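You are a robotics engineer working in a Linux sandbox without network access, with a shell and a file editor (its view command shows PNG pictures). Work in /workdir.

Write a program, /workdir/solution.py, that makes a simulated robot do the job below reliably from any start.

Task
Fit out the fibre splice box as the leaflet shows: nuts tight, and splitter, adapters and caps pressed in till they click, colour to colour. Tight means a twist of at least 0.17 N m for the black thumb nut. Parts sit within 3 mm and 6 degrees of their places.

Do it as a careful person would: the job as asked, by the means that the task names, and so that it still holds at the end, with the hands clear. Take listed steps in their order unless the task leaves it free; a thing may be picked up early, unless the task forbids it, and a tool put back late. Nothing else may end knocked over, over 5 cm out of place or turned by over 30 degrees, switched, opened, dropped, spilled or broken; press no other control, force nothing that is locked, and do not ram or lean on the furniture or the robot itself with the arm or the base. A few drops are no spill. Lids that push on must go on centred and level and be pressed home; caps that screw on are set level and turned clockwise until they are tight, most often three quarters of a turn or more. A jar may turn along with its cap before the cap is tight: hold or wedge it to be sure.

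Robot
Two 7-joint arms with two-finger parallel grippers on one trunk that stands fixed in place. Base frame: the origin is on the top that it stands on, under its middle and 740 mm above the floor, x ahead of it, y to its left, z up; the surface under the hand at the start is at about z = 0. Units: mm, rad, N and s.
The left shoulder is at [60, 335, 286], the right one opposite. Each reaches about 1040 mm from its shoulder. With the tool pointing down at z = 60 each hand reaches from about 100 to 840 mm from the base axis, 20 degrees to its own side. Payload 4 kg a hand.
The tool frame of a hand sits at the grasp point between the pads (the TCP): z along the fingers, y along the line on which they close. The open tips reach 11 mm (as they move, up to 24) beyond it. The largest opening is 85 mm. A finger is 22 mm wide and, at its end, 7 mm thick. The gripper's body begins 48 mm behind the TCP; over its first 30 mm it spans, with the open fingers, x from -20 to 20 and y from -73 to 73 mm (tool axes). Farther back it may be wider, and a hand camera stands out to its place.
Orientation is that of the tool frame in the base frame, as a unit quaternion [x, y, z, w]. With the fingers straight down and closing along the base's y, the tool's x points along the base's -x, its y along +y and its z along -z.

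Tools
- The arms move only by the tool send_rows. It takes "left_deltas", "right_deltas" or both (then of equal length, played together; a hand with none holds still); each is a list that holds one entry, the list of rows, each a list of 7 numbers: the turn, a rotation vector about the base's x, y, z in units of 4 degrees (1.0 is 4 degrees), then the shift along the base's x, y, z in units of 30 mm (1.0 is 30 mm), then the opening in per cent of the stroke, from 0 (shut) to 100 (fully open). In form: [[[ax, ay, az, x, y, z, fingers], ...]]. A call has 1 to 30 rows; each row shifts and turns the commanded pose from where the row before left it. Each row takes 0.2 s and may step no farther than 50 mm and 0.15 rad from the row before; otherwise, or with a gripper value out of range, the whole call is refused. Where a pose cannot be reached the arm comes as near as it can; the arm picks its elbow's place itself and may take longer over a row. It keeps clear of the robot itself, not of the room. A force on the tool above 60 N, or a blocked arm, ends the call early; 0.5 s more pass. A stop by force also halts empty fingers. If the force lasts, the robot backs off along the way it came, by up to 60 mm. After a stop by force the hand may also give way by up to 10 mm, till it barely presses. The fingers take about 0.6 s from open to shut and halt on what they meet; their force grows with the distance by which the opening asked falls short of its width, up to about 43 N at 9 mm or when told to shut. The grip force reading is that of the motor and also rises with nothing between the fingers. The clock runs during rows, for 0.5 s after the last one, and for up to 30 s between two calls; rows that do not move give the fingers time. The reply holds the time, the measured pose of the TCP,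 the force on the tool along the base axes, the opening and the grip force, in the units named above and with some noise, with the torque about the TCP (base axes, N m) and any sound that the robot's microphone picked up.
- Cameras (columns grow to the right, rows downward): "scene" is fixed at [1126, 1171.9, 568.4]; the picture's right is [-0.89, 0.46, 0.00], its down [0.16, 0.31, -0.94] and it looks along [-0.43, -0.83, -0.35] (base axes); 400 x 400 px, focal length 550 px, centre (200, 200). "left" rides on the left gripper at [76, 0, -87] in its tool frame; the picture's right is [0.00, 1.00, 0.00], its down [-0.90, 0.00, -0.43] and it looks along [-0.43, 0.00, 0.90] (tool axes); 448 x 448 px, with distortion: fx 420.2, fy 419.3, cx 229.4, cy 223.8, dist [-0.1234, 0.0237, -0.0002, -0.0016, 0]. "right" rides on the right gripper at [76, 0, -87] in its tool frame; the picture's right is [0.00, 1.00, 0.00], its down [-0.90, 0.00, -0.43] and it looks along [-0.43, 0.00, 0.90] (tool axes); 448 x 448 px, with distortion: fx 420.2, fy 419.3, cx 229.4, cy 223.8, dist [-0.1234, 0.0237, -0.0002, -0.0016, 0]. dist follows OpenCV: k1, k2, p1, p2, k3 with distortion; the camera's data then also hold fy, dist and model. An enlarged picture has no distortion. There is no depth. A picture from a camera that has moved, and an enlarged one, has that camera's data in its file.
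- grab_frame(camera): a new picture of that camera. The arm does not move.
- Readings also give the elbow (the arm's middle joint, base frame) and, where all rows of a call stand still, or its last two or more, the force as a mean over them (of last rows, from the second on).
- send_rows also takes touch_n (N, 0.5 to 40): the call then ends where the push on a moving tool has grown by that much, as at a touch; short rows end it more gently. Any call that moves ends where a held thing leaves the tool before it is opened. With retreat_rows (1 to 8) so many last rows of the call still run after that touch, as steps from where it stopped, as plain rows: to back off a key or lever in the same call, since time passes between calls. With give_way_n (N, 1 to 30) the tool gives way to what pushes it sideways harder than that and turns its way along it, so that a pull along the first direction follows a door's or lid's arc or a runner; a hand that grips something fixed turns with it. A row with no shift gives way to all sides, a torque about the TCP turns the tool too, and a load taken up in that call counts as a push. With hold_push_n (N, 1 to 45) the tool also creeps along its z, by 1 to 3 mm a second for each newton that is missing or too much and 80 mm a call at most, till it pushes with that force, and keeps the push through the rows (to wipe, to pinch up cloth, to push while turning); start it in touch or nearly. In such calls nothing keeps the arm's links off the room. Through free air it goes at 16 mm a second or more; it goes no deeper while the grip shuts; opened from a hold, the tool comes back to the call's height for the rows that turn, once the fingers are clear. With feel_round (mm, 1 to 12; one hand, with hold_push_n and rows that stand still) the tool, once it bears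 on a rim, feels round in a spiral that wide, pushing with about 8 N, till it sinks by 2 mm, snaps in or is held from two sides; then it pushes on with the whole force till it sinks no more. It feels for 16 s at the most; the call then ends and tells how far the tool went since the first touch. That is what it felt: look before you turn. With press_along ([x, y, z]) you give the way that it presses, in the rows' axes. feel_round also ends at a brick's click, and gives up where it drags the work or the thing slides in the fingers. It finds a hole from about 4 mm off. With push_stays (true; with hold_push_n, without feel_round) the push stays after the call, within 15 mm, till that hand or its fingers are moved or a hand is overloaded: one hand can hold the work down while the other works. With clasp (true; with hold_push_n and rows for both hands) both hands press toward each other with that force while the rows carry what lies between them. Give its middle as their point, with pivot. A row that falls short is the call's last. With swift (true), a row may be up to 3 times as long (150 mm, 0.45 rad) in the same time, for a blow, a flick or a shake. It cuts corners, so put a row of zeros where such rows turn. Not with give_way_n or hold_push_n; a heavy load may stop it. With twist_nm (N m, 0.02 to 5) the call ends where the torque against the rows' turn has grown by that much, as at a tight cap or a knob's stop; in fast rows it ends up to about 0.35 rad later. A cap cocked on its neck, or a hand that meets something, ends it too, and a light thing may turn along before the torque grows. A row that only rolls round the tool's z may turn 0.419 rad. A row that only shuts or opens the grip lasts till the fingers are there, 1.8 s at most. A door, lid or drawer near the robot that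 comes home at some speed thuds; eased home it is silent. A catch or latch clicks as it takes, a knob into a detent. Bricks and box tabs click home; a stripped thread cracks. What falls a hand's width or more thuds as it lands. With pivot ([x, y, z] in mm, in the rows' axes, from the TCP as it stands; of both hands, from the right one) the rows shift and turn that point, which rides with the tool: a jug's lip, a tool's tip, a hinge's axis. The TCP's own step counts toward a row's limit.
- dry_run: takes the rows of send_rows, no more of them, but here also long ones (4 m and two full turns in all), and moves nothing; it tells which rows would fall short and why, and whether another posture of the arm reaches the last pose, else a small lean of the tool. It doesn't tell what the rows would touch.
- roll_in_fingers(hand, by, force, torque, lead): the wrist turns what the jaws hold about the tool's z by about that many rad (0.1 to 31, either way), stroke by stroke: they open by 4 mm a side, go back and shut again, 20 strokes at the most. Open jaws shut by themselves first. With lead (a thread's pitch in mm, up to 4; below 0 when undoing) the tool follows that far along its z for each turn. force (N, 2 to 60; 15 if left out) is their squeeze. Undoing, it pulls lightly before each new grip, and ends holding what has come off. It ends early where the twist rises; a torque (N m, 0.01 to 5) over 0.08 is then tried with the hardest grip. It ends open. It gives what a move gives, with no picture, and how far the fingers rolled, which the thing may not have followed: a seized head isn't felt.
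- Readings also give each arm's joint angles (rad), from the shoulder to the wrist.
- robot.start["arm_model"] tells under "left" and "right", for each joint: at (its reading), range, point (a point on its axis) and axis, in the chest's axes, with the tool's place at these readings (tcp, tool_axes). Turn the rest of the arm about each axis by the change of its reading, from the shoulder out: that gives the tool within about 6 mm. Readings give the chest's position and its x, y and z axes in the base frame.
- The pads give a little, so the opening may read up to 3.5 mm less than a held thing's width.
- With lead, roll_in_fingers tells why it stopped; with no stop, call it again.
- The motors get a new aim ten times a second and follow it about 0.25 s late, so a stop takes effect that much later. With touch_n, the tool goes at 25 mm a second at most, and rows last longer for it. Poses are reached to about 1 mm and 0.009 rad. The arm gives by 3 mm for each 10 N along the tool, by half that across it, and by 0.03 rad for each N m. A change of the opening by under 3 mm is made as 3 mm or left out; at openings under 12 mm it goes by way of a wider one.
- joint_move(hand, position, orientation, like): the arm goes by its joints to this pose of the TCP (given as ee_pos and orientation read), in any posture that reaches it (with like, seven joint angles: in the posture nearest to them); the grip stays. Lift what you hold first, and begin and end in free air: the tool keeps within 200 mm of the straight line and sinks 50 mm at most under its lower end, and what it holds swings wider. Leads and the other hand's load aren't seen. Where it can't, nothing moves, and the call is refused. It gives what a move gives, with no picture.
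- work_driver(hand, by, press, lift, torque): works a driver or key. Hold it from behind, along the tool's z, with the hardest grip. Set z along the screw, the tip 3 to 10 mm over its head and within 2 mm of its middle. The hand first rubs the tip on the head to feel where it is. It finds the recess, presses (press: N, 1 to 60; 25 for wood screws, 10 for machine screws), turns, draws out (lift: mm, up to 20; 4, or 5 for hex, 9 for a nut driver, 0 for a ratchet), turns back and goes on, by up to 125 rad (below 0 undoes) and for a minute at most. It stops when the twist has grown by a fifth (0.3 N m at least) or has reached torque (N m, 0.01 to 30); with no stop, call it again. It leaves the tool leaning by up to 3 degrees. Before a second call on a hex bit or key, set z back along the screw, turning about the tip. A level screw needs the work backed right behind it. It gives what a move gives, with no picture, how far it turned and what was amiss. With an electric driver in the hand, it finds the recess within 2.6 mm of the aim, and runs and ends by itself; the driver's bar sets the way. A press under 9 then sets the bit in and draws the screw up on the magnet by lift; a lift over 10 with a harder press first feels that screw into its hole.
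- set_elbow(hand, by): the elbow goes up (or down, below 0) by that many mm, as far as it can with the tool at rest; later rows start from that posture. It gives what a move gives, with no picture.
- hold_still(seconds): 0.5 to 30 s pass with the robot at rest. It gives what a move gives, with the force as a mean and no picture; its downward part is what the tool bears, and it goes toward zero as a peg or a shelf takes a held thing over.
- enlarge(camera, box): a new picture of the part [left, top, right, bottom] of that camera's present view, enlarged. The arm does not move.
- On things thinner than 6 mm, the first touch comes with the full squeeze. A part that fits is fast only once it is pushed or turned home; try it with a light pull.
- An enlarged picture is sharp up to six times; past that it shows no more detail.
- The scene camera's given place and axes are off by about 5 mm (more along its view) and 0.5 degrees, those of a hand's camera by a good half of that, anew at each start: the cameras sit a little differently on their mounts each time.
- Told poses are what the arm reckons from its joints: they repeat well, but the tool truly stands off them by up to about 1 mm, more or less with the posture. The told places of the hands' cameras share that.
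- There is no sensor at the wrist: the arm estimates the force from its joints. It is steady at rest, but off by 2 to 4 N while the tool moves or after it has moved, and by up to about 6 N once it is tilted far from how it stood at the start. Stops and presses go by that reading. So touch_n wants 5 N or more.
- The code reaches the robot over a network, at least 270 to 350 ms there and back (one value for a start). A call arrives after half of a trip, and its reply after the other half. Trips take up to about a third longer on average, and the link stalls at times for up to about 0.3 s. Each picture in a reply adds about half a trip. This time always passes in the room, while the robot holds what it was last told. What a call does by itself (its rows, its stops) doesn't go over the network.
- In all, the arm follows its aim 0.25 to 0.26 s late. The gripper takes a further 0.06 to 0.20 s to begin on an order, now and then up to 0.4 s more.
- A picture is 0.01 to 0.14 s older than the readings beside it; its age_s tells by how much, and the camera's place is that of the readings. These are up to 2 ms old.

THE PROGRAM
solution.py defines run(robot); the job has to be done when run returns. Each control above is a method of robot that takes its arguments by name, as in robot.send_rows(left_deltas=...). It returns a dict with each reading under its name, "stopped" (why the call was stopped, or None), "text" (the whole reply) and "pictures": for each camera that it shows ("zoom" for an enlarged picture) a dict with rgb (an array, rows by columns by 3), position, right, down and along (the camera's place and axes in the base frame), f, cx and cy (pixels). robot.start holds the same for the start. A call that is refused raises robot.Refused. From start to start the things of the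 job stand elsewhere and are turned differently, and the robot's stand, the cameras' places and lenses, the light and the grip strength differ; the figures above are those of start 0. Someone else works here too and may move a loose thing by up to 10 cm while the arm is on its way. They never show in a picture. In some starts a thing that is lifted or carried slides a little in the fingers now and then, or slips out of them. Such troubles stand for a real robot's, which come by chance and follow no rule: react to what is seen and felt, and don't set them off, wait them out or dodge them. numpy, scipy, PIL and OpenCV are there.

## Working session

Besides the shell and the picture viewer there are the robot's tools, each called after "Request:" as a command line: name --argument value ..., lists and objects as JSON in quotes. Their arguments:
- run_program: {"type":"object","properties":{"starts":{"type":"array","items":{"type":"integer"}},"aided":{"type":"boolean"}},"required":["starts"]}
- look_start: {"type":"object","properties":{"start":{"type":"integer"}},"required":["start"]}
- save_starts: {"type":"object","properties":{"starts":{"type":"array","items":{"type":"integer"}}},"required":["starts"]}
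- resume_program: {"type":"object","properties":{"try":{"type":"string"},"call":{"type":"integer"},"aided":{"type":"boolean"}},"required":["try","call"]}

Start 0 reads:
clock: 0.0
left_ee_pos: [417.7, 191.4, 328.2]
left_orientation: [0.001, 1.0, 0.0, 0.0]
left_wrist_force: [0.0, 0.0, 0.0]
left_torque: [0.0, 0.0, 0.0]
left_finger_gap: 85.2
left_grip_force: 0.2
left_joint angles: [-0.054, 0.218, -0.527, 1.576, 0.11, 1.377, 2.66]
left_elbow: [147.0, 341.0, 697.1]
right_ee_pos: [495.0, -224.8, 273.2]
right_orientation: [0.0, 1.0, 0.0, 0.001]
right_wrist_force: [0.0, 0.0, 0.0]
right_torque: [0.0, 0.0, 0.0]
right_finger_gap: 85.2
right_grip_force: 0.1
right_joint angles: [-0.424, 0.59, -1.11, 1.499, 0.532, 1.381, 2.423]
right_elbow: [264.9, -432.0, 639.0]
chest position: [-0.0, -0.2, 285.8]
chest axes: [[1.0, 0.0, 0.0], [0.0, 1.0, 0.0], [0.0, 0.0, 1.0]]
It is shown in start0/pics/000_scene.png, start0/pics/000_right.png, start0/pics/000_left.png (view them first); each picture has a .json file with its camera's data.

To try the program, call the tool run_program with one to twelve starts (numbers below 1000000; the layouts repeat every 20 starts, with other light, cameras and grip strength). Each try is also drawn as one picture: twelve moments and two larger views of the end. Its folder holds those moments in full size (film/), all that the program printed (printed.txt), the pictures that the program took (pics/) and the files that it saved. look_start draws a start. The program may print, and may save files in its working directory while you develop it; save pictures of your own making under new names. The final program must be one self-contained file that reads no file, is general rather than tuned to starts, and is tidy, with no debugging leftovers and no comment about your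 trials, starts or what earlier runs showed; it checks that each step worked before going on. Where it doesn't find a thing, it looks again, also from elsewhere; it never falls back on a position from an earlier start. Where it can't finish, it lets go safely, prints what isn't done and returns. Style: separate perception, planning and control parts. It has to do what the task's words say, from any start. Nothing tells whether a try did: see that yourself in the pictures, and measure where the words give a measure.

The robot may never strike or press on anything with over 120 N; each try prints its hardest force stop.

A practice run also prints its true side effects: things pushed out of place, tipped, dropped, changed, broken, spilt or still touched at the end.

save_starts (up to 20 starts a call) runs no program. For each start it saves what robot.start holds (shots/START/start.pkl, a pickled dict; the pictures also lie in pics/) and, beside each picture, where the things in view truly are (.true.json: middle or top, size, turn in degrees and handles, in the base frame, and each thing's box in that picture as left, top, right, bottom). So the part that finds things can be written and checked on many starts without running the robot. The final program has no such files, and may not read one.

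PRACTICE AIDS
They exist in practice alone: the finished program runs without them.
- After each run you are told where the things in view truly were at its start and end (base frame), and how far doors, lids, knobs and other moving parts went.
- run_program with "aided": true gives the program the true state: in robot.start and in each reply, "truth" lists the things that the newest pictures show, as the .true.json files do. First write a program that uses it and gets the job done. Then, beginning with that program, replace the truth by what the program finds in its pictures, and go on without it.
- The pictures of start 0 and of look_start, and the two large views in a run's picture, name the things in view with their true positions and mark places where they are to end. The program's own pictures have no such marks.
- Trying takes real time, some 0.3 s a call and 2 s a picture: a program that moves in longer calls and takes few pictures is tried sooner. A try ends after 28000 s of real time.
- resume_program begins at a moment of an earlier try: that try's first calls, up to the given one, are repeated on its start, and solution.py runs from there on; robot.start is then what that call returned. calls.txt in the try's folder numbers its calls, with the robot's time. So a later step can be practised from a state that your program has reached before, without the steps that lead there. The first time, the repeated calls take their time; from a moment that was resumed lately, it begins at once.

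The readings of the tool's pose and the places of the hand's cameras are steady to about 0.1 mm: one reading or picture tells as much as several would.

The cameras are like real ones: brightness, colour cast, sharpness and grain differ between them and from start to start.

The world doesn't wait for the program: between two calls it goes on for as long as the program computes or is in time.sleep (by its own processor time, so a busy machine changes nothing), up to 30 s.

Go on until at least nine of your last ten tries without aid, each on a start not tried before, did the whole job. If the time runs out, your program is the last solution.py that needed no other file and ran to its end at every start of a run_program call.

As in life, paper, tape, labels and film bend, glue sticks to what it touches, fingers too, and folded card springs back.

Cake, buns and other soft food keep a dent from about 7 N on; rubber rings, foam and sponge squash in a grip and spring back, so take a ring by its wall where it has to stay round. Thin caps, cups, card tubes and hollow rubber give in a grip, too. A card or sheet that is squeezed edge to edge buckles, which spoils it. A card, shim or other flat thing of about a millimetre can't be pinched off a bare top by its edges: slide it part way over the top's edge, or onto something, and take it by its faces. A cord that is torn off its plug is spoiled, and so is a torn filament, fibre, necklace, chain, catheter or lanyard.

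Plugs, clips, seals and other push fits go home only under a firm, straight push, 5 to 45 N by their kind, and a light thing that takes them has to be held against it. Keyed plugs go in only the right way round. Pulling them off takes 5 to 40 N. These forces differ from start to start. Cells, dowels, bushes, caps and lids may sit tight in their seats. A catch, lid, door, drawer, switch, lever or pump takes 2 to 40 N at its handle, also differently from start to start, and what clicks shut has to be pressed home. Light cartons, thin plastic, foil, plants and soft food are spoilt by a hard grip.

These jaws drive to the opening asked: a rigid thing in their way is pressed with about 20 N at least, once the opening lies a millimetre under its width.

```bash
cd /workdir; ls -laR . | head -50; cat start0/pics/*.json; nproc; free -g; python3 -V; pip list 2>/dev/null
```

```text
.:
total 16
drwxr-xr-x  4 agent agent 4096 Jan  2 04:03 .
drwxr-xr-x 22 root  root  4096 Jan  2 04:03 ..
drwxr-xr-x  2 agent agent 4096 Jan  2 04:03 pics
drwxr-xr-x  3 agent agent 4096 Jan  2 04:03 start0

./pics:
total 8
drwxr-xr-x 2 agent agent 4096 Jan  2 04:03 .
drwxr-xr-x 4 agent agent 4096 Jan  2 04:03 ..

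./start0:
total 12
drwxr-xr-x 3 agent agent 4096 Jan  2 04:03 .
drwxr-xr-x 4 agent agent 4096 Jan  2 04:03 ..
drwxr-xr-x 2 agent agent 4096 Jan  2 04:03 pics

./start0/pics:
total 936
drwxr-xr-x 2 agent agent   4096 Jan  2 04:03 .
drwxr-xr-x 3 agent agent   4096 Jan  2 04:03 ..
-rw-r--r-- 1 agent agent    272 Jan  1  1970 000_left.json
-rw-r--r-- 1 agent agent 310092 Jan  1  1970 000_left.png
-rw-r--r-- 1 agent agent    273 Jan  1  1970 000_right.json
-rw-r--r-- 1 agent agent 306836 Jan  1  1970 000_right.png
-rw-r--r-- 1 agent agent    197 Jan  1  1970 000_scene.json
-rw-r--r-- 1 agent agent 319216 Jan  1  1970 000_scene.png
{"position": [341.9, 191.5, 414.2], "right": [0.0015, 1.0, 0.0001], "down": [0.9022, -0.0014, 0.4313], "along": [0.4313, -0.0007, -0.9022], "f": 420.2, "cx": 229.4, "cy": 223.8, "fy": 419.3, "dist": [-0.1234, 0.0237, -0.0002, -0.0016, 0], "model": "radial", "age_s": 0.03}{"position": [418.8, -225.8, 359.4], "right": [0.0016, 1.0, 0.0011], "down": [0.9019, -0.0019, 0.4321], "along": [0.4321, 0.0003, -0.9019], "f": 420.2, "cx": 229.4, "cy": 223.8, "fy": 419.3, "dist": [-0.1234, 0.0237, -0.0002, -0.0016, 0], "model": "radial", "age_s": 0.019}{"position": [1126.0, 1171.9, 568.4], "right": [-0.8896, 0.4567, 0.0], "down": [0.1584, 0.3086, -0.9379], "along": [-0.4283, -0.8344, -0.3469], "f": 549.5, "cx": 200.0, "cy": 200.0, "age_s": 0.099}2
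               total        used        free      shared  buff/cache   available
Mem:               3           0           3           0           0           3
Swap:              0           0           0
Python 3.13.15
```

View /workdir/start0/pics/000_scene.png

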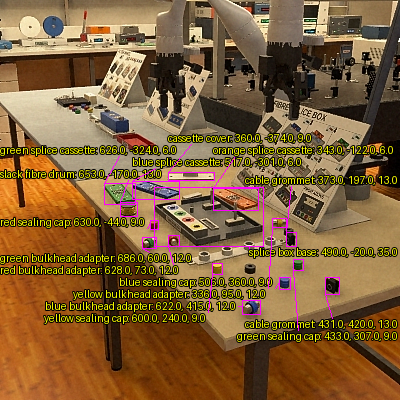

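View /workdir/start0/pics/000_right.png

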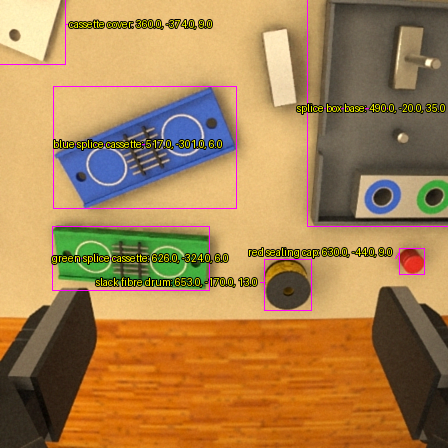

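View /workdir/start0/pics/000_left.png

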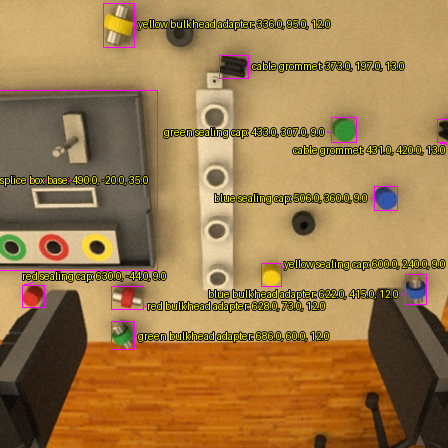

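Request:
save_starts --starts '[0,1,2,3,4,5,6,7,8,9,10,11,12,13,14,15,16,17,18,19]'

```text
shots/0: start.pkl, pics/000_scene.true.json, pics/000_right.true.json, pics/000_left.true.json
shots/1: start.pkl, pics/000_scene.true.json, pics/000_right.true.json, pics/000_left.true.json
shots/2: start.pkl, pics/000_scene.true.json, pics/000_right.true.json, pics/000_left.true.json
shots/3: start.pkl, pics/000_scene.true.json, pics/000_right.true.json, pics/000_left.true.json
shots/4: start.pkl, pics/000_scene.true.json, pics/000_right.true.json, pics/000_left.true.json
shots/5: start.pkl, pics/000_scene.true.json, pics/000_right.true.json, pics/000_left.true.json
shots/6: start.pkl, pics/000_scene.true.json, pics/000_right.true.json, pics/000_left.true.json
shots/7: start.pkl, pics/000_scene.true.json, pics/000_right.true.json, pics/000_left.true.json
shots/8: start.pkl, pics/000_scene.true.json, pics/000_right.true.json, pics/000_left.true.json
shots/9: start.pkl, pics/000_scene.true.json, pics/000_right.true.json, pics/000_left.true.json
shots/10: start.pkl, pics/000_scene.true.json, pics/000_right.true.json, pics/000_left.true.json
shots/11: start.pkl, pics/000_scene.true.json, pics/000_right.true.json, pics/000_left.true.json
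shots/12: start.pkl, pics/000_scene.true.json, pics/000_right.true.json, pics/000_left.true.json
shots/13: start.pkl, pics/000_scene.true.json, pics/000_right.true.json, pics/000_left.true.json
shots/14: start.pkl, pics/000_scene.true.json, pics/000_right.true.json, pics/000_left.true.json
shots/15: start.pkl, pics/000_scene.true.json, pics/000_right.true.json, pics/000_left.true.json
shots/16: start.pkl, pics/000_scene.true.json, pics/000_right.true.json, pics/000_left.true.json
shots/17: start.pkl, pics/000_scene.true.json, pics/000_right.true.json, pics/000_left.true.json
shots/18: start.pkl, pics/000_scene.true.json, pics/000_right.true.json, pics/000_left.true.json
shots/19: start.pkl, pics/000_scene.true.json, pics/000_right.true.json, pics/000_left.true.json
```

Request:
look_start --start 1

```text
clock: 0.0
left_ee_pos: [489.8, 235.7, 261.2]
left_orientation: [0.0, 1.0, 0.0, 0.0]
left_wrist_force: [0.0, 0.0, 0.0]
left_torque: [0.0, 0.0, 0.0]
left_finger_gap: 85.2
left_grip_force: 0.0
left_joint angles: [-0.517, 0.682, -1.292, 1.548, 0.661, 1.414, 2.318]
left_elbow: [282.0, 466.8, 616.0]
right_ee_pos: [429.5, -164.9, 287.3]
right_orientation: [0.0, 1.0, 0.0, 0.001]
right_wrist_force: [0.0, 0.0, 0.0]
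right_torque: [0.0, 0.0, 0.0]
right_finger_gap: 85.2
right_grip_force: 0.0
right_joint angles: [-0.148, 0.346, -0.778, 1.611, 0.251, 1.286, 2.471]
right_elbow: [196.1, -358.0, 683.0]
chest position: [-0.1, -0.1, 285.8]
chest axes: [[1.0, 0.0, 0.0], [0.0, 1.0, 0.0], [0.0, 0.0, 1.0]]
pictures: runs/002_start1/pics/000_scene.png, runs/002_start1/pics/000_right.png, runs/002_start1/pics/000_left.png
```

```bash
cd /workdir; ls -R shots/0; for c in scene left right; do echo $c; cat shots/0/pics/000_$c.true.json; echo; done; python3 -c "
import pickle
s=pickle.load(open('shots/0/start.pkl','rb'))
for k,v in s.items():
    if k!='pictures': print(k,v)
print({k:{a:(b if a!='rgb' else b.shape) for a,b in v.items()} for k,v in s['pictures'].items()})
"; python3 -c "import cv2,scipy,numpy;print(cv2.__version__,scipy.__version__,numpy.__version__)"; python3 -c "import matplotlib"; python3 -c "import torch"; python3 -c "import sklearn"; which gcc g++
```

```text
shots/0:
pics
start.pkl

shots/0/pics:
000_left.json
000_left.png
000_left.true.json
000_right.json
000_right.png
000_right.true.json
000_scene.json
000_scene.png
000_scene.true.json
scene
{"time_s": 0.0, "things": [{"name": "splice box base", "centre": [490.0, -20.0, 35.0], "size": [260.0, 190.0, 69.0], "yaw": 90.0, "tilt": 0, "foot_top_z": [0.0, 69.0], "box": [154, 187, 263, 246]}, {"name": "cable grommet", "centre": [373.0, 197.0, 13.0], "size": [15.0, 24.0, 26.0], "yaw": 169.0, "tilt": 0, "foot_top_z": [0.0, 26.0], "box": [286, 232, 296, 246]}, {"name": "cable grommet", "centre": [431.0, 420.0, 13.0], "size": [15.0, 24.0, 26.0], "yaw": 7.0, "tilt": 0, "foot_top_z": [0.0, 26.0], "box": [325, 277, 339, 294]}, {"name": "slack fibre drum", "centre": [653.0, -170.0, 13.0], "size": [45.0, 43.0, 26.0], "yaw": -154.0, "tilt": 0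, "foot_top_z": [0.0, 26.0], "box": [120, 202, 137, 216]}, {"name": "blue splice cassette", "centre": [517.0, -301.0, 6.0], "size": [150.0, 56.0, 12.0], "yaw": 111.0, "tilt": 0, "foot_top_z": [0.0, 12.0], "box": [132, 181, 179, 199]}, {"name": "orange splice cassette", "centre": [343.0, -122.0, 6.0], "size": [150.0, 56.0, 12.0], "yaw": 99.0, "tilt": 0, "foot_top_z": [0.0, 12.0], "box": [213, 188, 258, 210]}, {"name": "green splice cassette", "centre": [626.0, -324.0, 6.0], "size": [150.0, 56.0, 12.0], "yaw": 85.0, "tilt": 0, "foot_top_z": [0.0, 12.0], "box": [104, 183, 135, 204]}, {"name": "cassette cover", "centre": [360.0, -374.0, 9.0], "size": [150.0, 56.0, 18.0], "yaw": -25.0, "tilt": 0, "foot_top_z": [0.0, 18.0], "box": [168, 172, 214, 180]}, {"name": "blue bulkhead adapter", "centre": [622.0, 415.0, 12.0], "size": [24.0, 24.0, 35.0], "yaw": 14.0, "tilt": 90, "foot_top_z": [0.0, 24.0], "box": [242, 300, 260, 314]}, {"name": "blue sealing cap", "centre": [506.0, 360.0, 9.0], "size": [22.0, 21.0, 17.0], "yaw": -39.0, "tilt": 0, "foot_top_z": [0.0, 17.0], "box": [279, 277, 290, 289]}, {"name": "green bulkhead adapter", "centre": [686.0, 60.0, 12.0], "size": [24.0, 24.0, 35.0], "yaw": 21.0, "tilt": 90, "foot_top_z": [0.0, 24.0], "box": [142, 237, 156, 248]}, {"name": "green sealing cap", "centre": [433.0, 307.0, 9.0], "size": [22.0, 21.0, 17.0], "yaw": -123.0, "tilt": 0, "foot_top_z": [0.0, 17.0], "box": [293, 259, 303, 270]}, {"name": "red bulkhead adapter", "centre": [628.0, 73.0, 12.0], "size": [24.0, 24.0, 35.0], "yaw": -105.0, "tilt": 90, "foot_top_z": [0.0, 24.0], "box": [168, 235, 179, 246]}, {"name": "red sealing cap", "centre": [630.0, -44.0, 9.0], "size": [22.0, 21.0, 17.0], "yaw": -126.0, "tilt": 0, "foot_top_z": [0.0, 17.0], "box": [150, 220, 158, 229]}, {"name":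 "yellow bulkhead adapter", "centre": [336.0, 95.0, 12.0], "size": [24.0, 24.0, 35.0], "yaw": -22.0, "tilt": 90, "foot_top_z": [0.0, 24.0], "box": [272, 218, 286, 227]}, {"name": "yellow sealing cap", "centre": [600.0, 240.0, 9.0], "size": [22.0, 21.0, 17.0], "yaw": 81.0, "tilt": 0, "foot_top_z": [0.0, 17.0], "box": [212, 263, 222, 274]}]}
left
{"time_s": 0.0, "things": [{"name": "splice box base", "centre": [490.0, -20.0, 35.0], "size": [260.0, 190.0, 69.0], "yaw": 90.0, "tilt": 0, "foot_top_z": [0.0, 69.0], "box": [-9, 90, 157, 270]}, {"name": "cable grommet", "centre": [373.0, 197.0, 13.0], "size": [15.0, 24.0, 26.0], "yaw": 169.0, "tilt": 0, "foot_top_z": [0.0, 26.0], "box": [219, 55, 248, 78]}, {"name": "cable grommet", "centre": [431.0, 420.0, 13.0], "size": [15.0, 24.0, 26.0], "yaw": 7.0, "tilt": 0, "foot_top_z": [0.0, 26.0], "box": [437, 119, 465, 142]}, {"name": "slack fibre drum", "centre": [653.0, -170.0, 13.0], "size": [45.0, 43.0, 26.0], "yaw": -154.0, "tilt": 0, "foot_top_z": [0.0, 26.0]}, {"name": "blue splice cassette", "centre": [517.0, -301.0, 6.0], "size": [150.0, 56.0, 12.0], "yaw": 111.0, "tilt": 0, "foot_top_z": [0.0, 12.0]}, {"name": "orange splice cassette", "centre": [343.0, -122.0, 6.0], "size": [150.0, 56.0, 12.0], "yaw": 99.0, "tilt": 0, "foot_top_z": [0.0, 12.0]}, {"name": "green splice cassette", "centre": [626.0, -324.0, 6.0], "size": [150.0, 56.0, 12.0], "yaw": 85.0, "tilt": 0, "foot_top_z": [0.0, 12.0]}, {"name": "cassette cover", "centre": [360.0, -374.0, 9.0], "size": [150.0, 56.0, 18.0], "yaw": -25.0, "tilt": 0, "foot_top_z": [0.0, 18.0]}, {"name": "blue bulkhead adapter", "centre": [622.0, 415.0, 12.0], "size": [24.0, 24.0, 35.0], "yaw": 14.0, "tilt": 90, "foot_top_z": [0.0, 24.0], "box": [405, 274, 426, 304]}, {"name": "blue sealing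 cap", "centre": [506.0, 360.0, 9.0], "size": [22.0, 21.0, 17.0], "yaw": -39.0, "tilt": 0, "foot_top_z": [0.0, 17.0], "box": [374, 186, 397, 210]}, {"name": "green bulkhead adapter", "centre": [686.0, 60.0, 12.0], "size": [24.0, 24.0, 35.0], "yaw": 21.0, "tilt": 90, "foot_top_z": [0.0, 24.0], "box": [111, 321, 134, 349]}, {"name": "green sealing cap", "centre": [433.0, 307.0, 9.0], "size": [22.0, 21.0, 17.0], "yaw": -123.0, "tilt": 0, "foot_top_z": [0.0, 17.0], "box": [331, 117, 356, 142]}, {"name": "red bulkhead adapter", "centre": [628.0, 73.0, 12.0], "size": [24.0, 24.0, 35.0], "yaw": -105.0, "tilt": 90, "foot_top_z": [0.0, 24.0], "box": [111, 286, 143, 309]}, {"name": "red sealing cap", "centre": [630.0, -44.0, 9.0], "size": [22.0, 21.0, 17.0], "yaw": -126.0, "tilt": 0, "foot_top_z": [0.0, 17.0], "box": [22, 285, 44, 307]}, {"name": "yellow bulkhead adapter", "centre": [336.0, 95.0, 12.0], "size": [24.0, 24.0, 35.0], "yaw": -22.0, "tilt": 90, "foot_top_z": [0.0, 24.0], "box": [103, 3, 134, 47]}, {"name": "yellow sealing cap", "centre": [600.0, 240.0, 9.0], "size": [22.0, 21.0, 17.0], "yaw": 81.0, "tilt": 0, "foot_top_z": [0.0, 17.0], "box": [261, 263, 281, 286]}]}
right
{"time_s": 0.0, "things": [{"name": "splice box base", "centre": [490.0, -20.0, 35.0], "size": [260.0, 190.0, 69.0], "yaw": 90.0, "tilt": 0, "foot_top_z": [0.0, 69.0], "box": [307, -4, 467, 226]}, {"name": "cable grommet", "centre": [373.0, 197.0, 13.0], "size": [15.0, 24.0, 26.0], "yaw": 169.0, "tilt": 0, "foot_top_z": [0.0, 26.0]}, {"name": "cable grommet", "centre": [431.0, 420.0, 13.0], "size": [15.0, 24.0, 26.0], "yaw": 7.0, "tilt": 0, "foot_top_z": [0.0, 26.0]}, {"name": "slack fibre drum", "centre": [653.0, -170.0, 13.0], "size": [45.0, 43.0, 26.0], "yaw": -154.0, "tilt": 0, "foot_top_z": [0.0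, 26.0], "box": [264, 259, 311, 310]}, {"name": "blue splice cassette", "centre": [517.0, -301.0, 6.0], "size": [150.0, 56.0, 12.0], "yaw": 111.0, "tilt": 0, "foot_top_z": [0.0, 12.0], "box": [53, 86, 236, 208]}, {"name": "orange splice cassette", "centre": [343.0, -122.0, 6.0], "size": [150.0, 56.0, 12.0], "yaw": 99.0, "tilt": 0, "foot_top_z": [0.0, 12.0]}, {"name": "green splice cassette", "centre": [626.0, -324.0, 6.0], "size": [150.0, 56.0, 12.0], "yaw": 85.0, "tilt": 0, "foot_top_z": [0.0, 12.0], "box": [52, 226, 209, 290]}, {"name": "cassette cover", "centre": [360.0, -374.0, 9.0], "size": [150.0, 56.0, 18.0], "yaw": -25.0, "tilt": 0, "foot_top_z": [0.0, 18.0], "box": [-5, -10, 65, 64]}, {"name": "blue bulkhead adapter", "centre": [622.0, 415.0, 12.0], "size": [24.0, 24.0, 35.0], "yaw": 14.0, "tilt": 90, "foot_top_z": [0.0, 24.0]}, {"name": "blue sealing cap", "centre": [506.0, 360.0, 9.0], "size": [22.0, 21.0, 17.0], "yaw": -39.0, "tilt": 0, "foot_top_z": [0.0, 17.0]}, {"name": "green bulkhead adapter", "centre": [686.0, 60.0, 12.0], "size": [24.0, 24.0, 35.0], "yaw": 21.0, "tilt": 90, "foot_top_z": [0.0, 24.0]}, {"name": "green sealing cap", "centre": [433.0, 307.0, 9.0], "size": [22.0, 21.0, 17.0], "yaw": -123.0, "tilt": 0, "foot_top_z": [0.0, 17.0]}, {"name": "red bulkhead adapter", "centre": [628.0, 73.0, 12.0], "size": [24.0, 24.0, 35.0], "yaw": -105.0, "tilt": 90, "foot_top_z": [0.0, 24.0]}, {"name": "red sealing cap", "centre": [630.0, -44.0, 9.0], "size": [22.0, 21.0, 17.0], "yaw": -126.0, "tilt": 0, "foot_top_z": [0.0, 17.0], "box": [399, 248, 424, 274]}, {"name": "yellow bulkhead adapter", "centre": [336.0, 95.0, 12.0], "size": [24.0, 24.0, 35.0], "yaw": -22.0, "tilt": 90, "foot_top_z": [0.0, 24.0]}, {"name": "yellow sealing cap", "centre": [600.0, 240.0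, 9.0], "size": [22.0, 21.0, 17.0], "yaw": 81.0, "tilt": 0, "foot_top_z": [0.0, 17.0]}]}
stopped None
text clock: 0.0
left_ee_pos: [417.7, 191.4, 328.2]
left_orientation: [0.001, 1.0, 0.0, 0.0]
left_wrist_force: [0.0, 0.0, 0.0]
left_torque: [0.0, 0.0, 0.0]
left_finger_gap: 85.2
left_grip_force: 0.2
left_joint angles: [-0.054, 0.218, -0.527, 1.576, 0.11, 1.377, 2.66]
left_elbow: [147.0, 341.0, 697.1]
right_ee_pos: [495.0, -224.8, 273.2]
right_orientation: [0.0, 1.0, 0.0, 0.001]
right_wrist_force: [0.0, 0.0, 0.0]
right_torque: [0.0, 0.0, 0.0]
right_finger_gap: 85.2
right_grip_force: 0.1
right_joint angles: [-0.424, 0.59, -1.11, 1.499, 0.532, 1.381, 2.423]
right_elbow: [264.9, -432.0, 639.0]
chest position: [-0.0, -0.2, 285.8]
chest axes: [[1.0, 0.0, 0.0], [0.0, 1.0, 0.0], [0.0, 0.0, 1.0]]
clock 0.0
left_ee_pos [417.7, 191.4, 328.2]
left_orientation [0.001, 1.0, 0.0, 0.0]
left_wrist_force [0.0, 0.0, 0.0]
left_torque [0.0, 0.0, 0.0]
left_finger_gap 85.2
left_grip_force 0.2
left_joint angles [-0.054, 0.218, -0.527, 1.576, 0.11, 1.377, 2.66]
left_elbow [147.0, 341.0, 697.1]
right_ee_pos [495.0, -224.8, 273.2]
right_orientation [0.0, 1.0, 0.0, 0.001]
right_wrist_force [0.0, 0.0, 0.0]
right_torque [0.0, 0.0, 0.0]
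right_finger_gap 85.2
right_grip_force 0.1
right_joint angles [-0.424, 0.59, -1.11, 1.499, 0.532, 1.381, 2.423]
right_elbow [264.9, -432.0, 639.0]
chest position [-0.0, -0.2, 285.8]
chest axes [[1.0, 0.0, 0.0], [0.0, 1.0, 0.0], [0.0, 0.0, 1.0]]
arm_model {'left': {'at': [-0.05445, 0.21782, -0.52674, 1.57586, 0.11013, 1.37724, 2.65936], 'range': [[-3.05433, 3.05433], [-2.19911, 2.19911], [-3.05433, 3.05433], [0.03491, 2.53073], [-3.05433, 3.05433], [-2.04204, 2.04204], [-3.05433, 3.05433]], 'point': [[60.0, 330.0, -128.3], [59.7, 335.4, 0.0], [104.8, 344.2, 205.4], [147.4, 341.0, 411.5], [325.7, 240.3, 372.2], [417.6, 191.8, 351.9], [417.6, 191.5, 184.5]], 'axis': [[0.0, 0.0, -1.0], [-0.0544, 0.9985, 0.0], [0.2158, 0.0118, 0.9764], [0.4431, 0.8899, -0.1087], [0.869, -0.4561, -0.1919], [0.4646, 0.8855, -0.0007], [0.0001, -0.0008, -1.0]], 'slides': [False, False, False, False, False, False, False], 'tcp': [417.6, 191.4, 42.4], 'tool_axes': [[-1.0, 0.0009, -0.0001], [0.0009, 1.0, -0.0008], [0.0001, -0.0008, -1.0]]}, 'right': {'at': [-0.42412, 0.58975, -1.10916, 1.49959, 0.53233, 1.38073, 2.42339], 'range': [[-3.05433, 3.05433], [-2.19911, 2.19911], [-3.05433, 3.05433], [0.03491, 2.53073], [-3.05433, 3.05433], [-2.04204, 2.04204], [-3.05433, 3.05433]], 'point': [[60.0, -330.0, -128.3], [57.8, -334.9, 0.0], [161.8, -388.9, 174.9], [265.3, -432.5, 352.9], [416.4, -293.3, 316.9], [494.7, -224.8, 297.0], [494.7, -224.6, 129.6]], 'axis': [[0.0, 0.0, 1.0], [0.4115, 0.9114, 0.0], [-0.5069, 0.2288, -0.8311], [-0.495, 0.7121, 0.498], [-0.74, -0.6458, 0.1879], [-0.6576, 0.7534, -0.0007], [-0.0012, -0.0001, 1.0]], 'slides': [False, False, False, False, False, False, False], 'tcp': [494.9, -224.6, -12.5], 'tool_axes': [[-1.0, 0.0007, -0.0012], [0.0007, 1.0, 0.0001], [0.0012, 0.0001, -1.0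]]}}
{'scene': {'position': array([1126. , 1171.9,  568.4]), 'right': array([-0.8896,  0.4567,  0.    ]), 'down': array([ 0.1584,  0.3086, -0.9379]), 'along': array([-0.4283, -0.8344, -0.3469]), 'f': 549.5, 'cx': 200.0, 'cy': 200.0, 'age_s': 0.099, 'rgb': (400, 400, 3)}, 'right': {'position': array([ 418.8, -225.8,  359.4]), 'right': array([0.0016, 1.    , 0.0011]), 'down': array([ 0.9019, -0.0019,  0.4321]), 'along': array([ 4.321e-01,  3.000e-04, -9.019e-01]), 'f': 420.2, 'cx': 229.4, 'cy': 223.8, 'fy': 419.3, 'dist': array([-0.1234,  0.0237, -0.0002, -0.0016,  0.    ]), 'model': 'radial', 'age_s': 0.019, 'rgb': (448, 448, 3)}, 'left': {'position': array([341.9, 191.5, 414.2]), 'right': array([1.5e-03, 1.0e+00, 1.0e-04]), 'down': array([ 0.9022, -0.0014,  0.4313]), 'along': array([ 4.313e-01, -7.000e-04, -9.022e-01]), 'f': 420.2, 'cx': 229.4, 'cy': 223.8, 'fy': 419.3, 'dist': array([-0.1234,  0.0237, -0.0002, -0.0016,  0.    ]), 'model': 'radial', 'age_s': 0.03, 'rgb': (448, 448, 3)}}
4.12.0 1.16.1 2.3.5Traceback (most recent call last):
  File "<string>", line 1, in <module>
    import matplotlib
ModuleNotFoundError: No module named 'matplotlib'
Traceback (most recent call last):
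  File "<string>", line 1, in <module>
    import torch
ModuleNotFoundError: No module named 'torch'
Traceback (most recent call last):
  File "<string>", line 1, in <module>
    import sklearn
ModuleNotFoundError: No module named 'sklearn'
which: no gcc in (/usr/local/sbin:/usr/local/bin:/usr/sbin:/usr/bin:/sbin:/bin)
which: no g++ in (/usr/local/sbin:/usr/local/bin:/usr/sbin:/usr/bin:/sbin:/bin)
```

View /workdir/runs/002_start1/pics/000_scene.png

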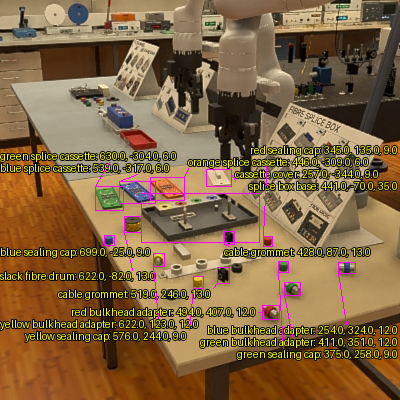

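```bash
cd /workdir; cat > solution.py <<'E'
import numpy as np
def run(robot):
    r=robot.enlarge(camera="scene", box=[240,90,400,250])
    print(r["text"]); print({k:{a:(b if a!='rgb' else b.shape) for a,b in v.items()} for k,v in r['pictures'].items()})
    for b in ([260,100,330,170],[320,110,390,180],[250,150,320,220],[300,170,370,240],[135,60,215,140],[95,40,165,110],[150,175,270,260],[95,160,215,240],[180,220,350,330]):
        try:
            robot.enlarge(camera="scene", box=b)
        except robot.Refused as e: print(e)
    r=robot.grab_frame(camera="left")
    print(r["text"]); print(r.keys())
E
python3 - <<'E'
from PIL import Image
W=Image.new('RGB',(2000,1600))
for i in range(20):
    W.paste(Image.open(f'/workdir/shots/{i}/pics/000_scene.png'),(400*(i%5),400*(i//5)))
W.save('/workdir/pics/scenes.png')
E
```

```text
(no output)
```

Request:
run_program --starts '[0]'

```text
start 0: the program ran to its end; ended at 6 s after 11 calls; force stops 0; side effects: none; picture: runs/003_start0/film.png
truly, at the start (base frame, mm): splice box base middle [490.0, -20.0, 35.0], turned 90.0 degrees; cable grommet middle [373.0, 197.0, 13.0], turned 169.0 degrees; cable grommet middle [431.0, 420.0, 13.0], turned 7.0 degrees; slack fibre drum middle [653.0, -170.0, 13.0], turned -154.0 degrees; blue splice cassette middle [517.0, -301.0, 6.0], turned 111.0 degrees; orange splice cassette middle [343.0, -122.0, 6.0], turned 99.0 degrees; green splice cassette middle [626.0, -324.0, 6.0], turned 85.0 degrees; cassette cover middle [360.0, -374.0, 9.0], turned -25.0 degrees; blue bulkhead adapter middle [622.0, 415.0, 12.0], turned 14.0 degrees; blue sealing cap middle [506.0, 360.0, 9.0], turned -39.0 degrees; green bulkhead adapter middle [686.0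, 60.0, 12.0], turned 21.0 degrees; green sealing cap middle [433.0, 307.0, 9.0], turned -123.0 degrees; red bulkhead adapter middle [628.0, 73.0, 12.0], turned -105.0 degrees; red sealing cap middle [630.0, -44.0, 9.0], turned -126.0 degrees; yellow bulkhead adapter middle [336.0, 95.0, 12.0], turned -22.0 degrees; yellow sealing cap middle [600.0, 240.0, 9.0], turned 81.0 degrees
truly, at the end (base frame, mm): splice box base middle [490.0, -20.0, 35.0], turned 90.0 degrees; cable grommet middle [373.0, 197.0, 13.0], turned 169.0 degrees; cable grommet middle [431.0, 420.0, 13.0], turned 7.0 degrees; slack fibre drum middle [653.0, -170.0, 13.0], turned -154.0 degrees; blue splice cassette middle [517.0, -301.0, 6.0], turned 111.0 degrees; orange splice cassette middle [343.0, -122.0, 6.0], turned 99.0 degrees; green splice cassette middle [626.0, -324.0, 6.0], turned 85.0 degrees; cassette cover middle [360.0, -374.0, 9.0], turned -25.0 degrees; blue bulkhead adapter middle [622.0, 415.0, 12.0], turned 14.0 degrees; blue sealing cap middle [506.0, 360.0, 9.0], turned -39.0 degrees; green bulkhead adapter middle [686.0, 60.0, 12.0], turned 21.0 degrees; green sealing cap middle [433.0, 307.0, 9.0], turned -123.0 degrees; red bulkhead adapter middle [628.0, 73.0, 12.0], turned -105.0 degrees; red sealing cap middle [630.0, -44.0, 9.0], turned -126.0 degrees; yellow bulkhead adapter middle [336.0, 95.0, 12.0], turned -22.0 degrees; yellow sealing cap middle [600.0, 240.0, 9.0], turned 81.0 degrees
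2.50 times; it has an f, cx and cy of its own
{'zoom': {'position': array([1126. , 1171.9,  568.4]), 'right': array([-0.8896,  0.4567,  0.    ]), 'down': array([ 0.1584,  0.3086, -0.9379]), 'along': array([-0.4283, -0.8344, -0.3469]), 'f': 1373.7, 'cx': -100.0, 'cy': 275.0, 'age_s': 0.043, 'rgb': (400, 400, 3)}}
taken
dict_keys(['stopped', 'text', 'taken', 'pictures'])
```

View /workdir/pics/scenes.png

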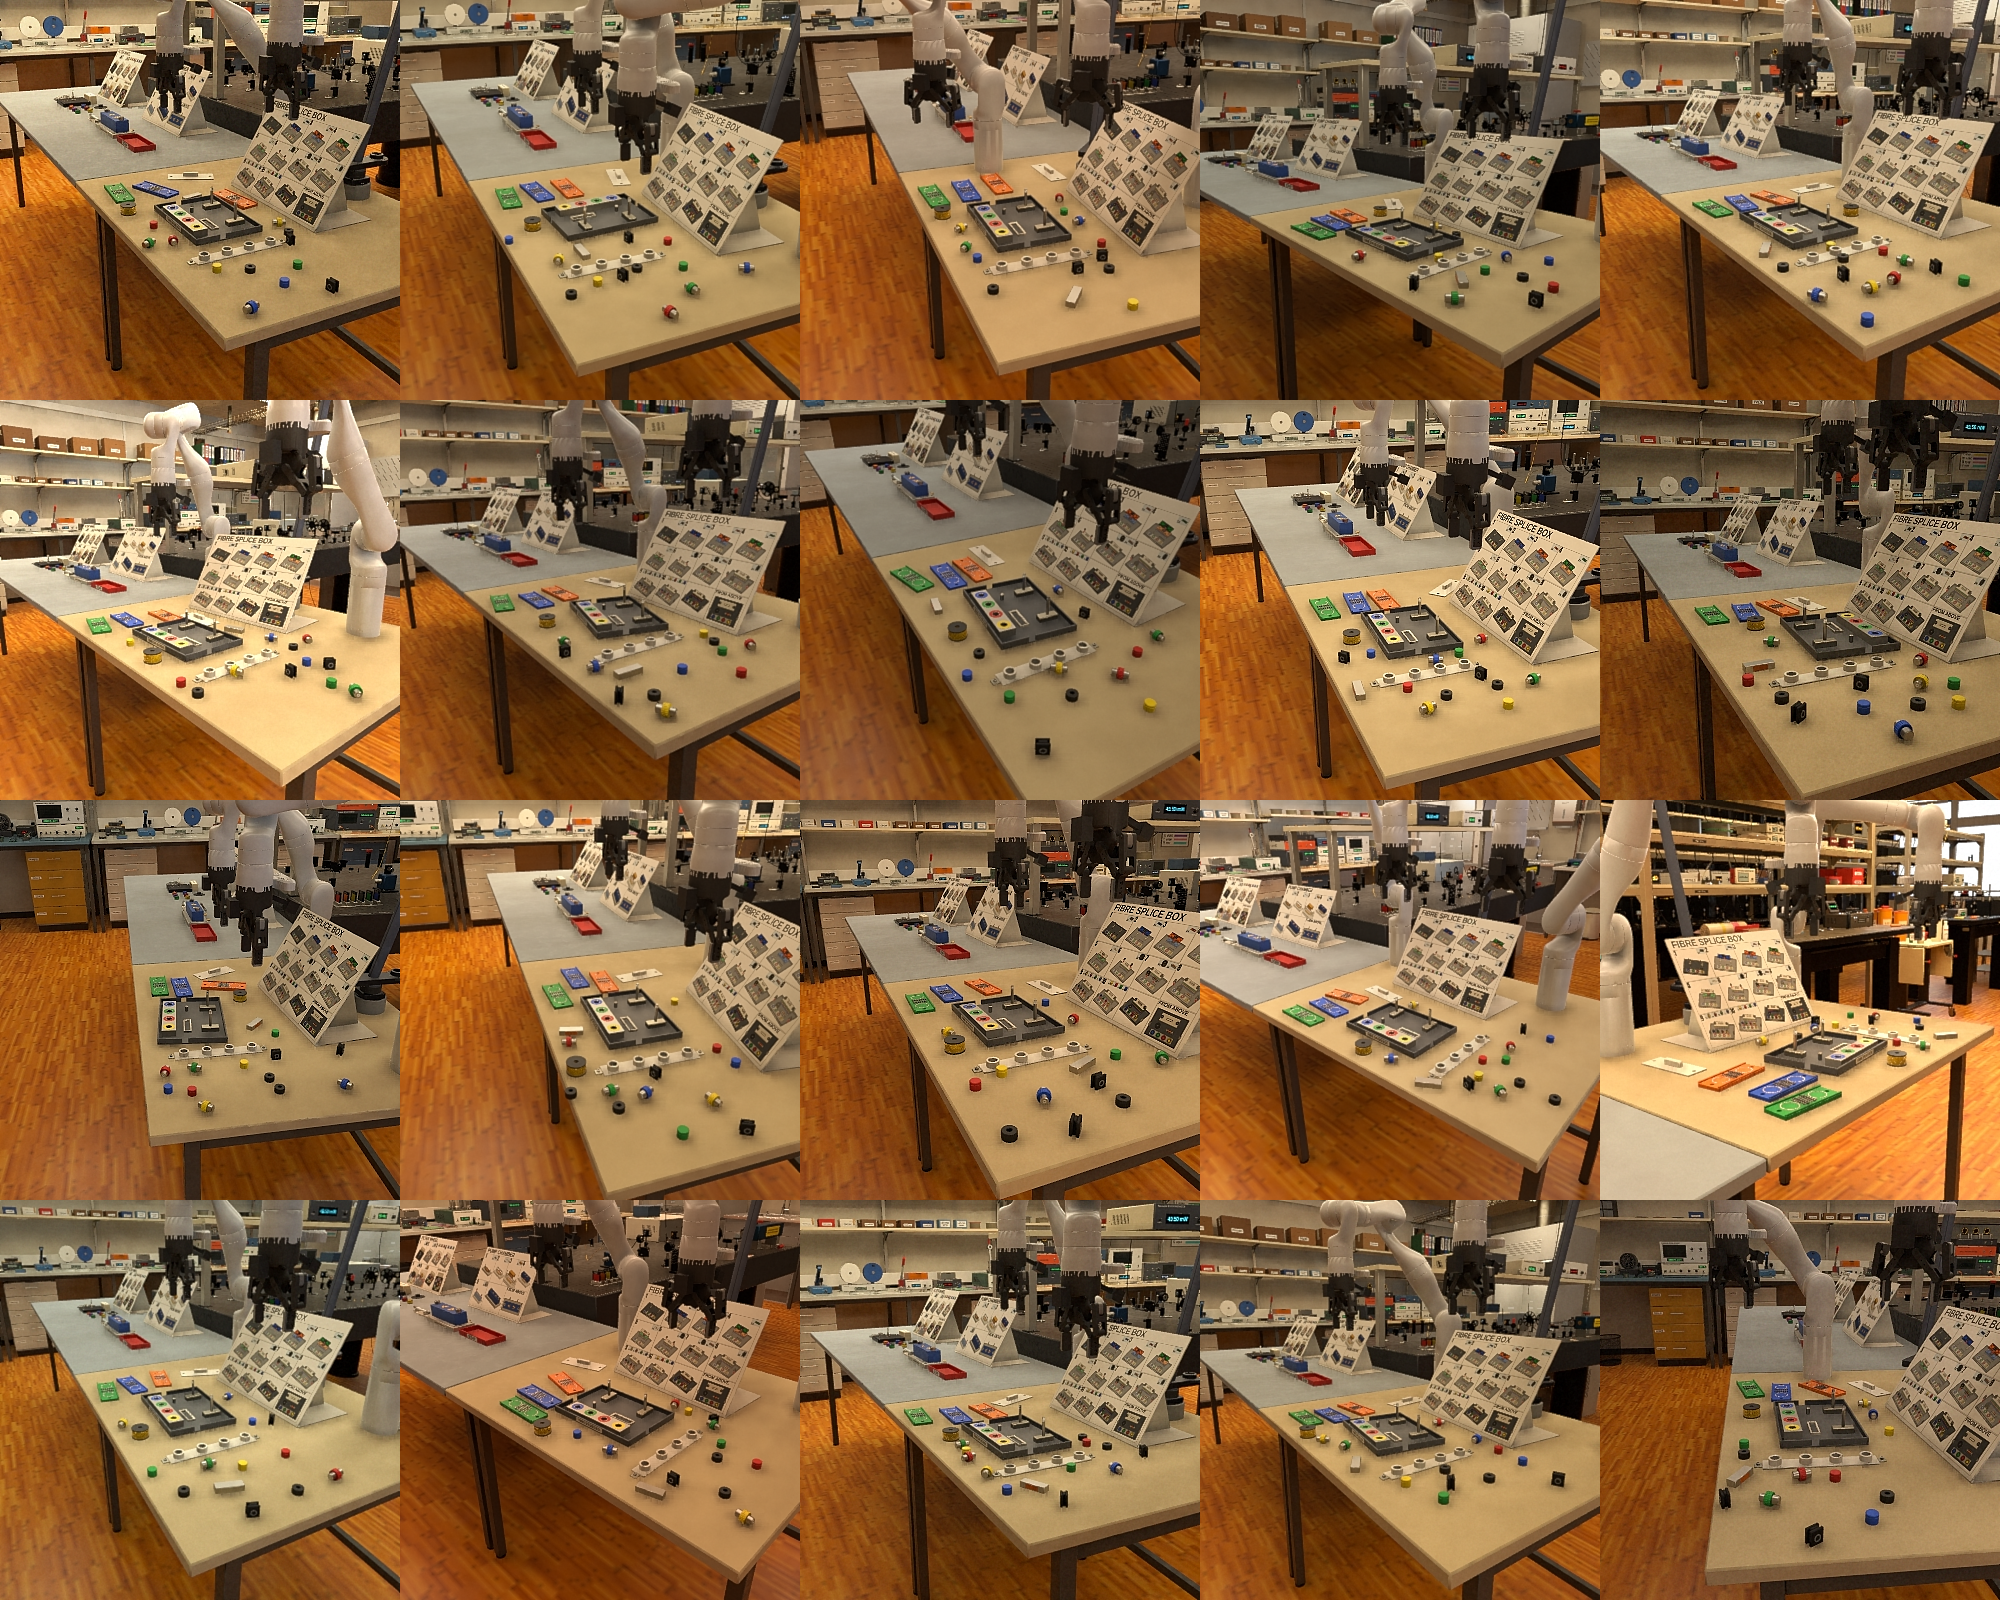

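```bash
cd /workdir; ls -R runs/003_start0; cat runs/003_start0/calls.txt; python3 - <<'E'
from PIL import Image
import glob
fs=sorted(glob.glob('/workdir/runs/003_start0/pics/*zoom*.png'))
W=Image.new('RGB',(1600,1200))
for i,f in enumerate(fs):
    W.paste(Image.open(f),(400*(i%4),400*(i//4)))
W.save('/workdir/pics/z.png')
E
```

```text
runs/003_start0:
calls.txt
film
film.png
pics
printed.txt
solution.py

runs/003_start0/film:
00_0s.png
01_0s.png
02_0s.png
03_5s.png
04_5s.png
05_5s.png
06_5s.png
07_5s.png
08_5s.png
09_6s.png
10_6s.png
11_6s.png

runs/003_start0/pics:
000_left.json
000_left.png
000_right.json
000_right.png
000_scene.json
000_scene.png
001_zoom.json
001_zoom.png
002_zoom.json
002_zoom.png
003_zoom.json
003_zoom.png
004_zoom.json
004_zoom.png
005_zoom.json
005_zoom.png
006_zoom.json
006_zoom.png
007_zoom.json
007_zoom.png
008_zoom.json
008_zoom.png
009_zoom.json
009_zoom.png
010_zoom.json
010_zoom.png
011_left.json
011_left.png
1 0.2 s enlarge
2 0.7 s enlarge
3 1.2 s enlarge
4 1.6 s enlarge
5 2.2 s enlarge
6 2.7 s enlarge
7 3.2 s enlarge
8 3.7 s enlarge
9 4.3 s enlarge
10 4.8 s enlarge
11 5.3 s grab_frame
```

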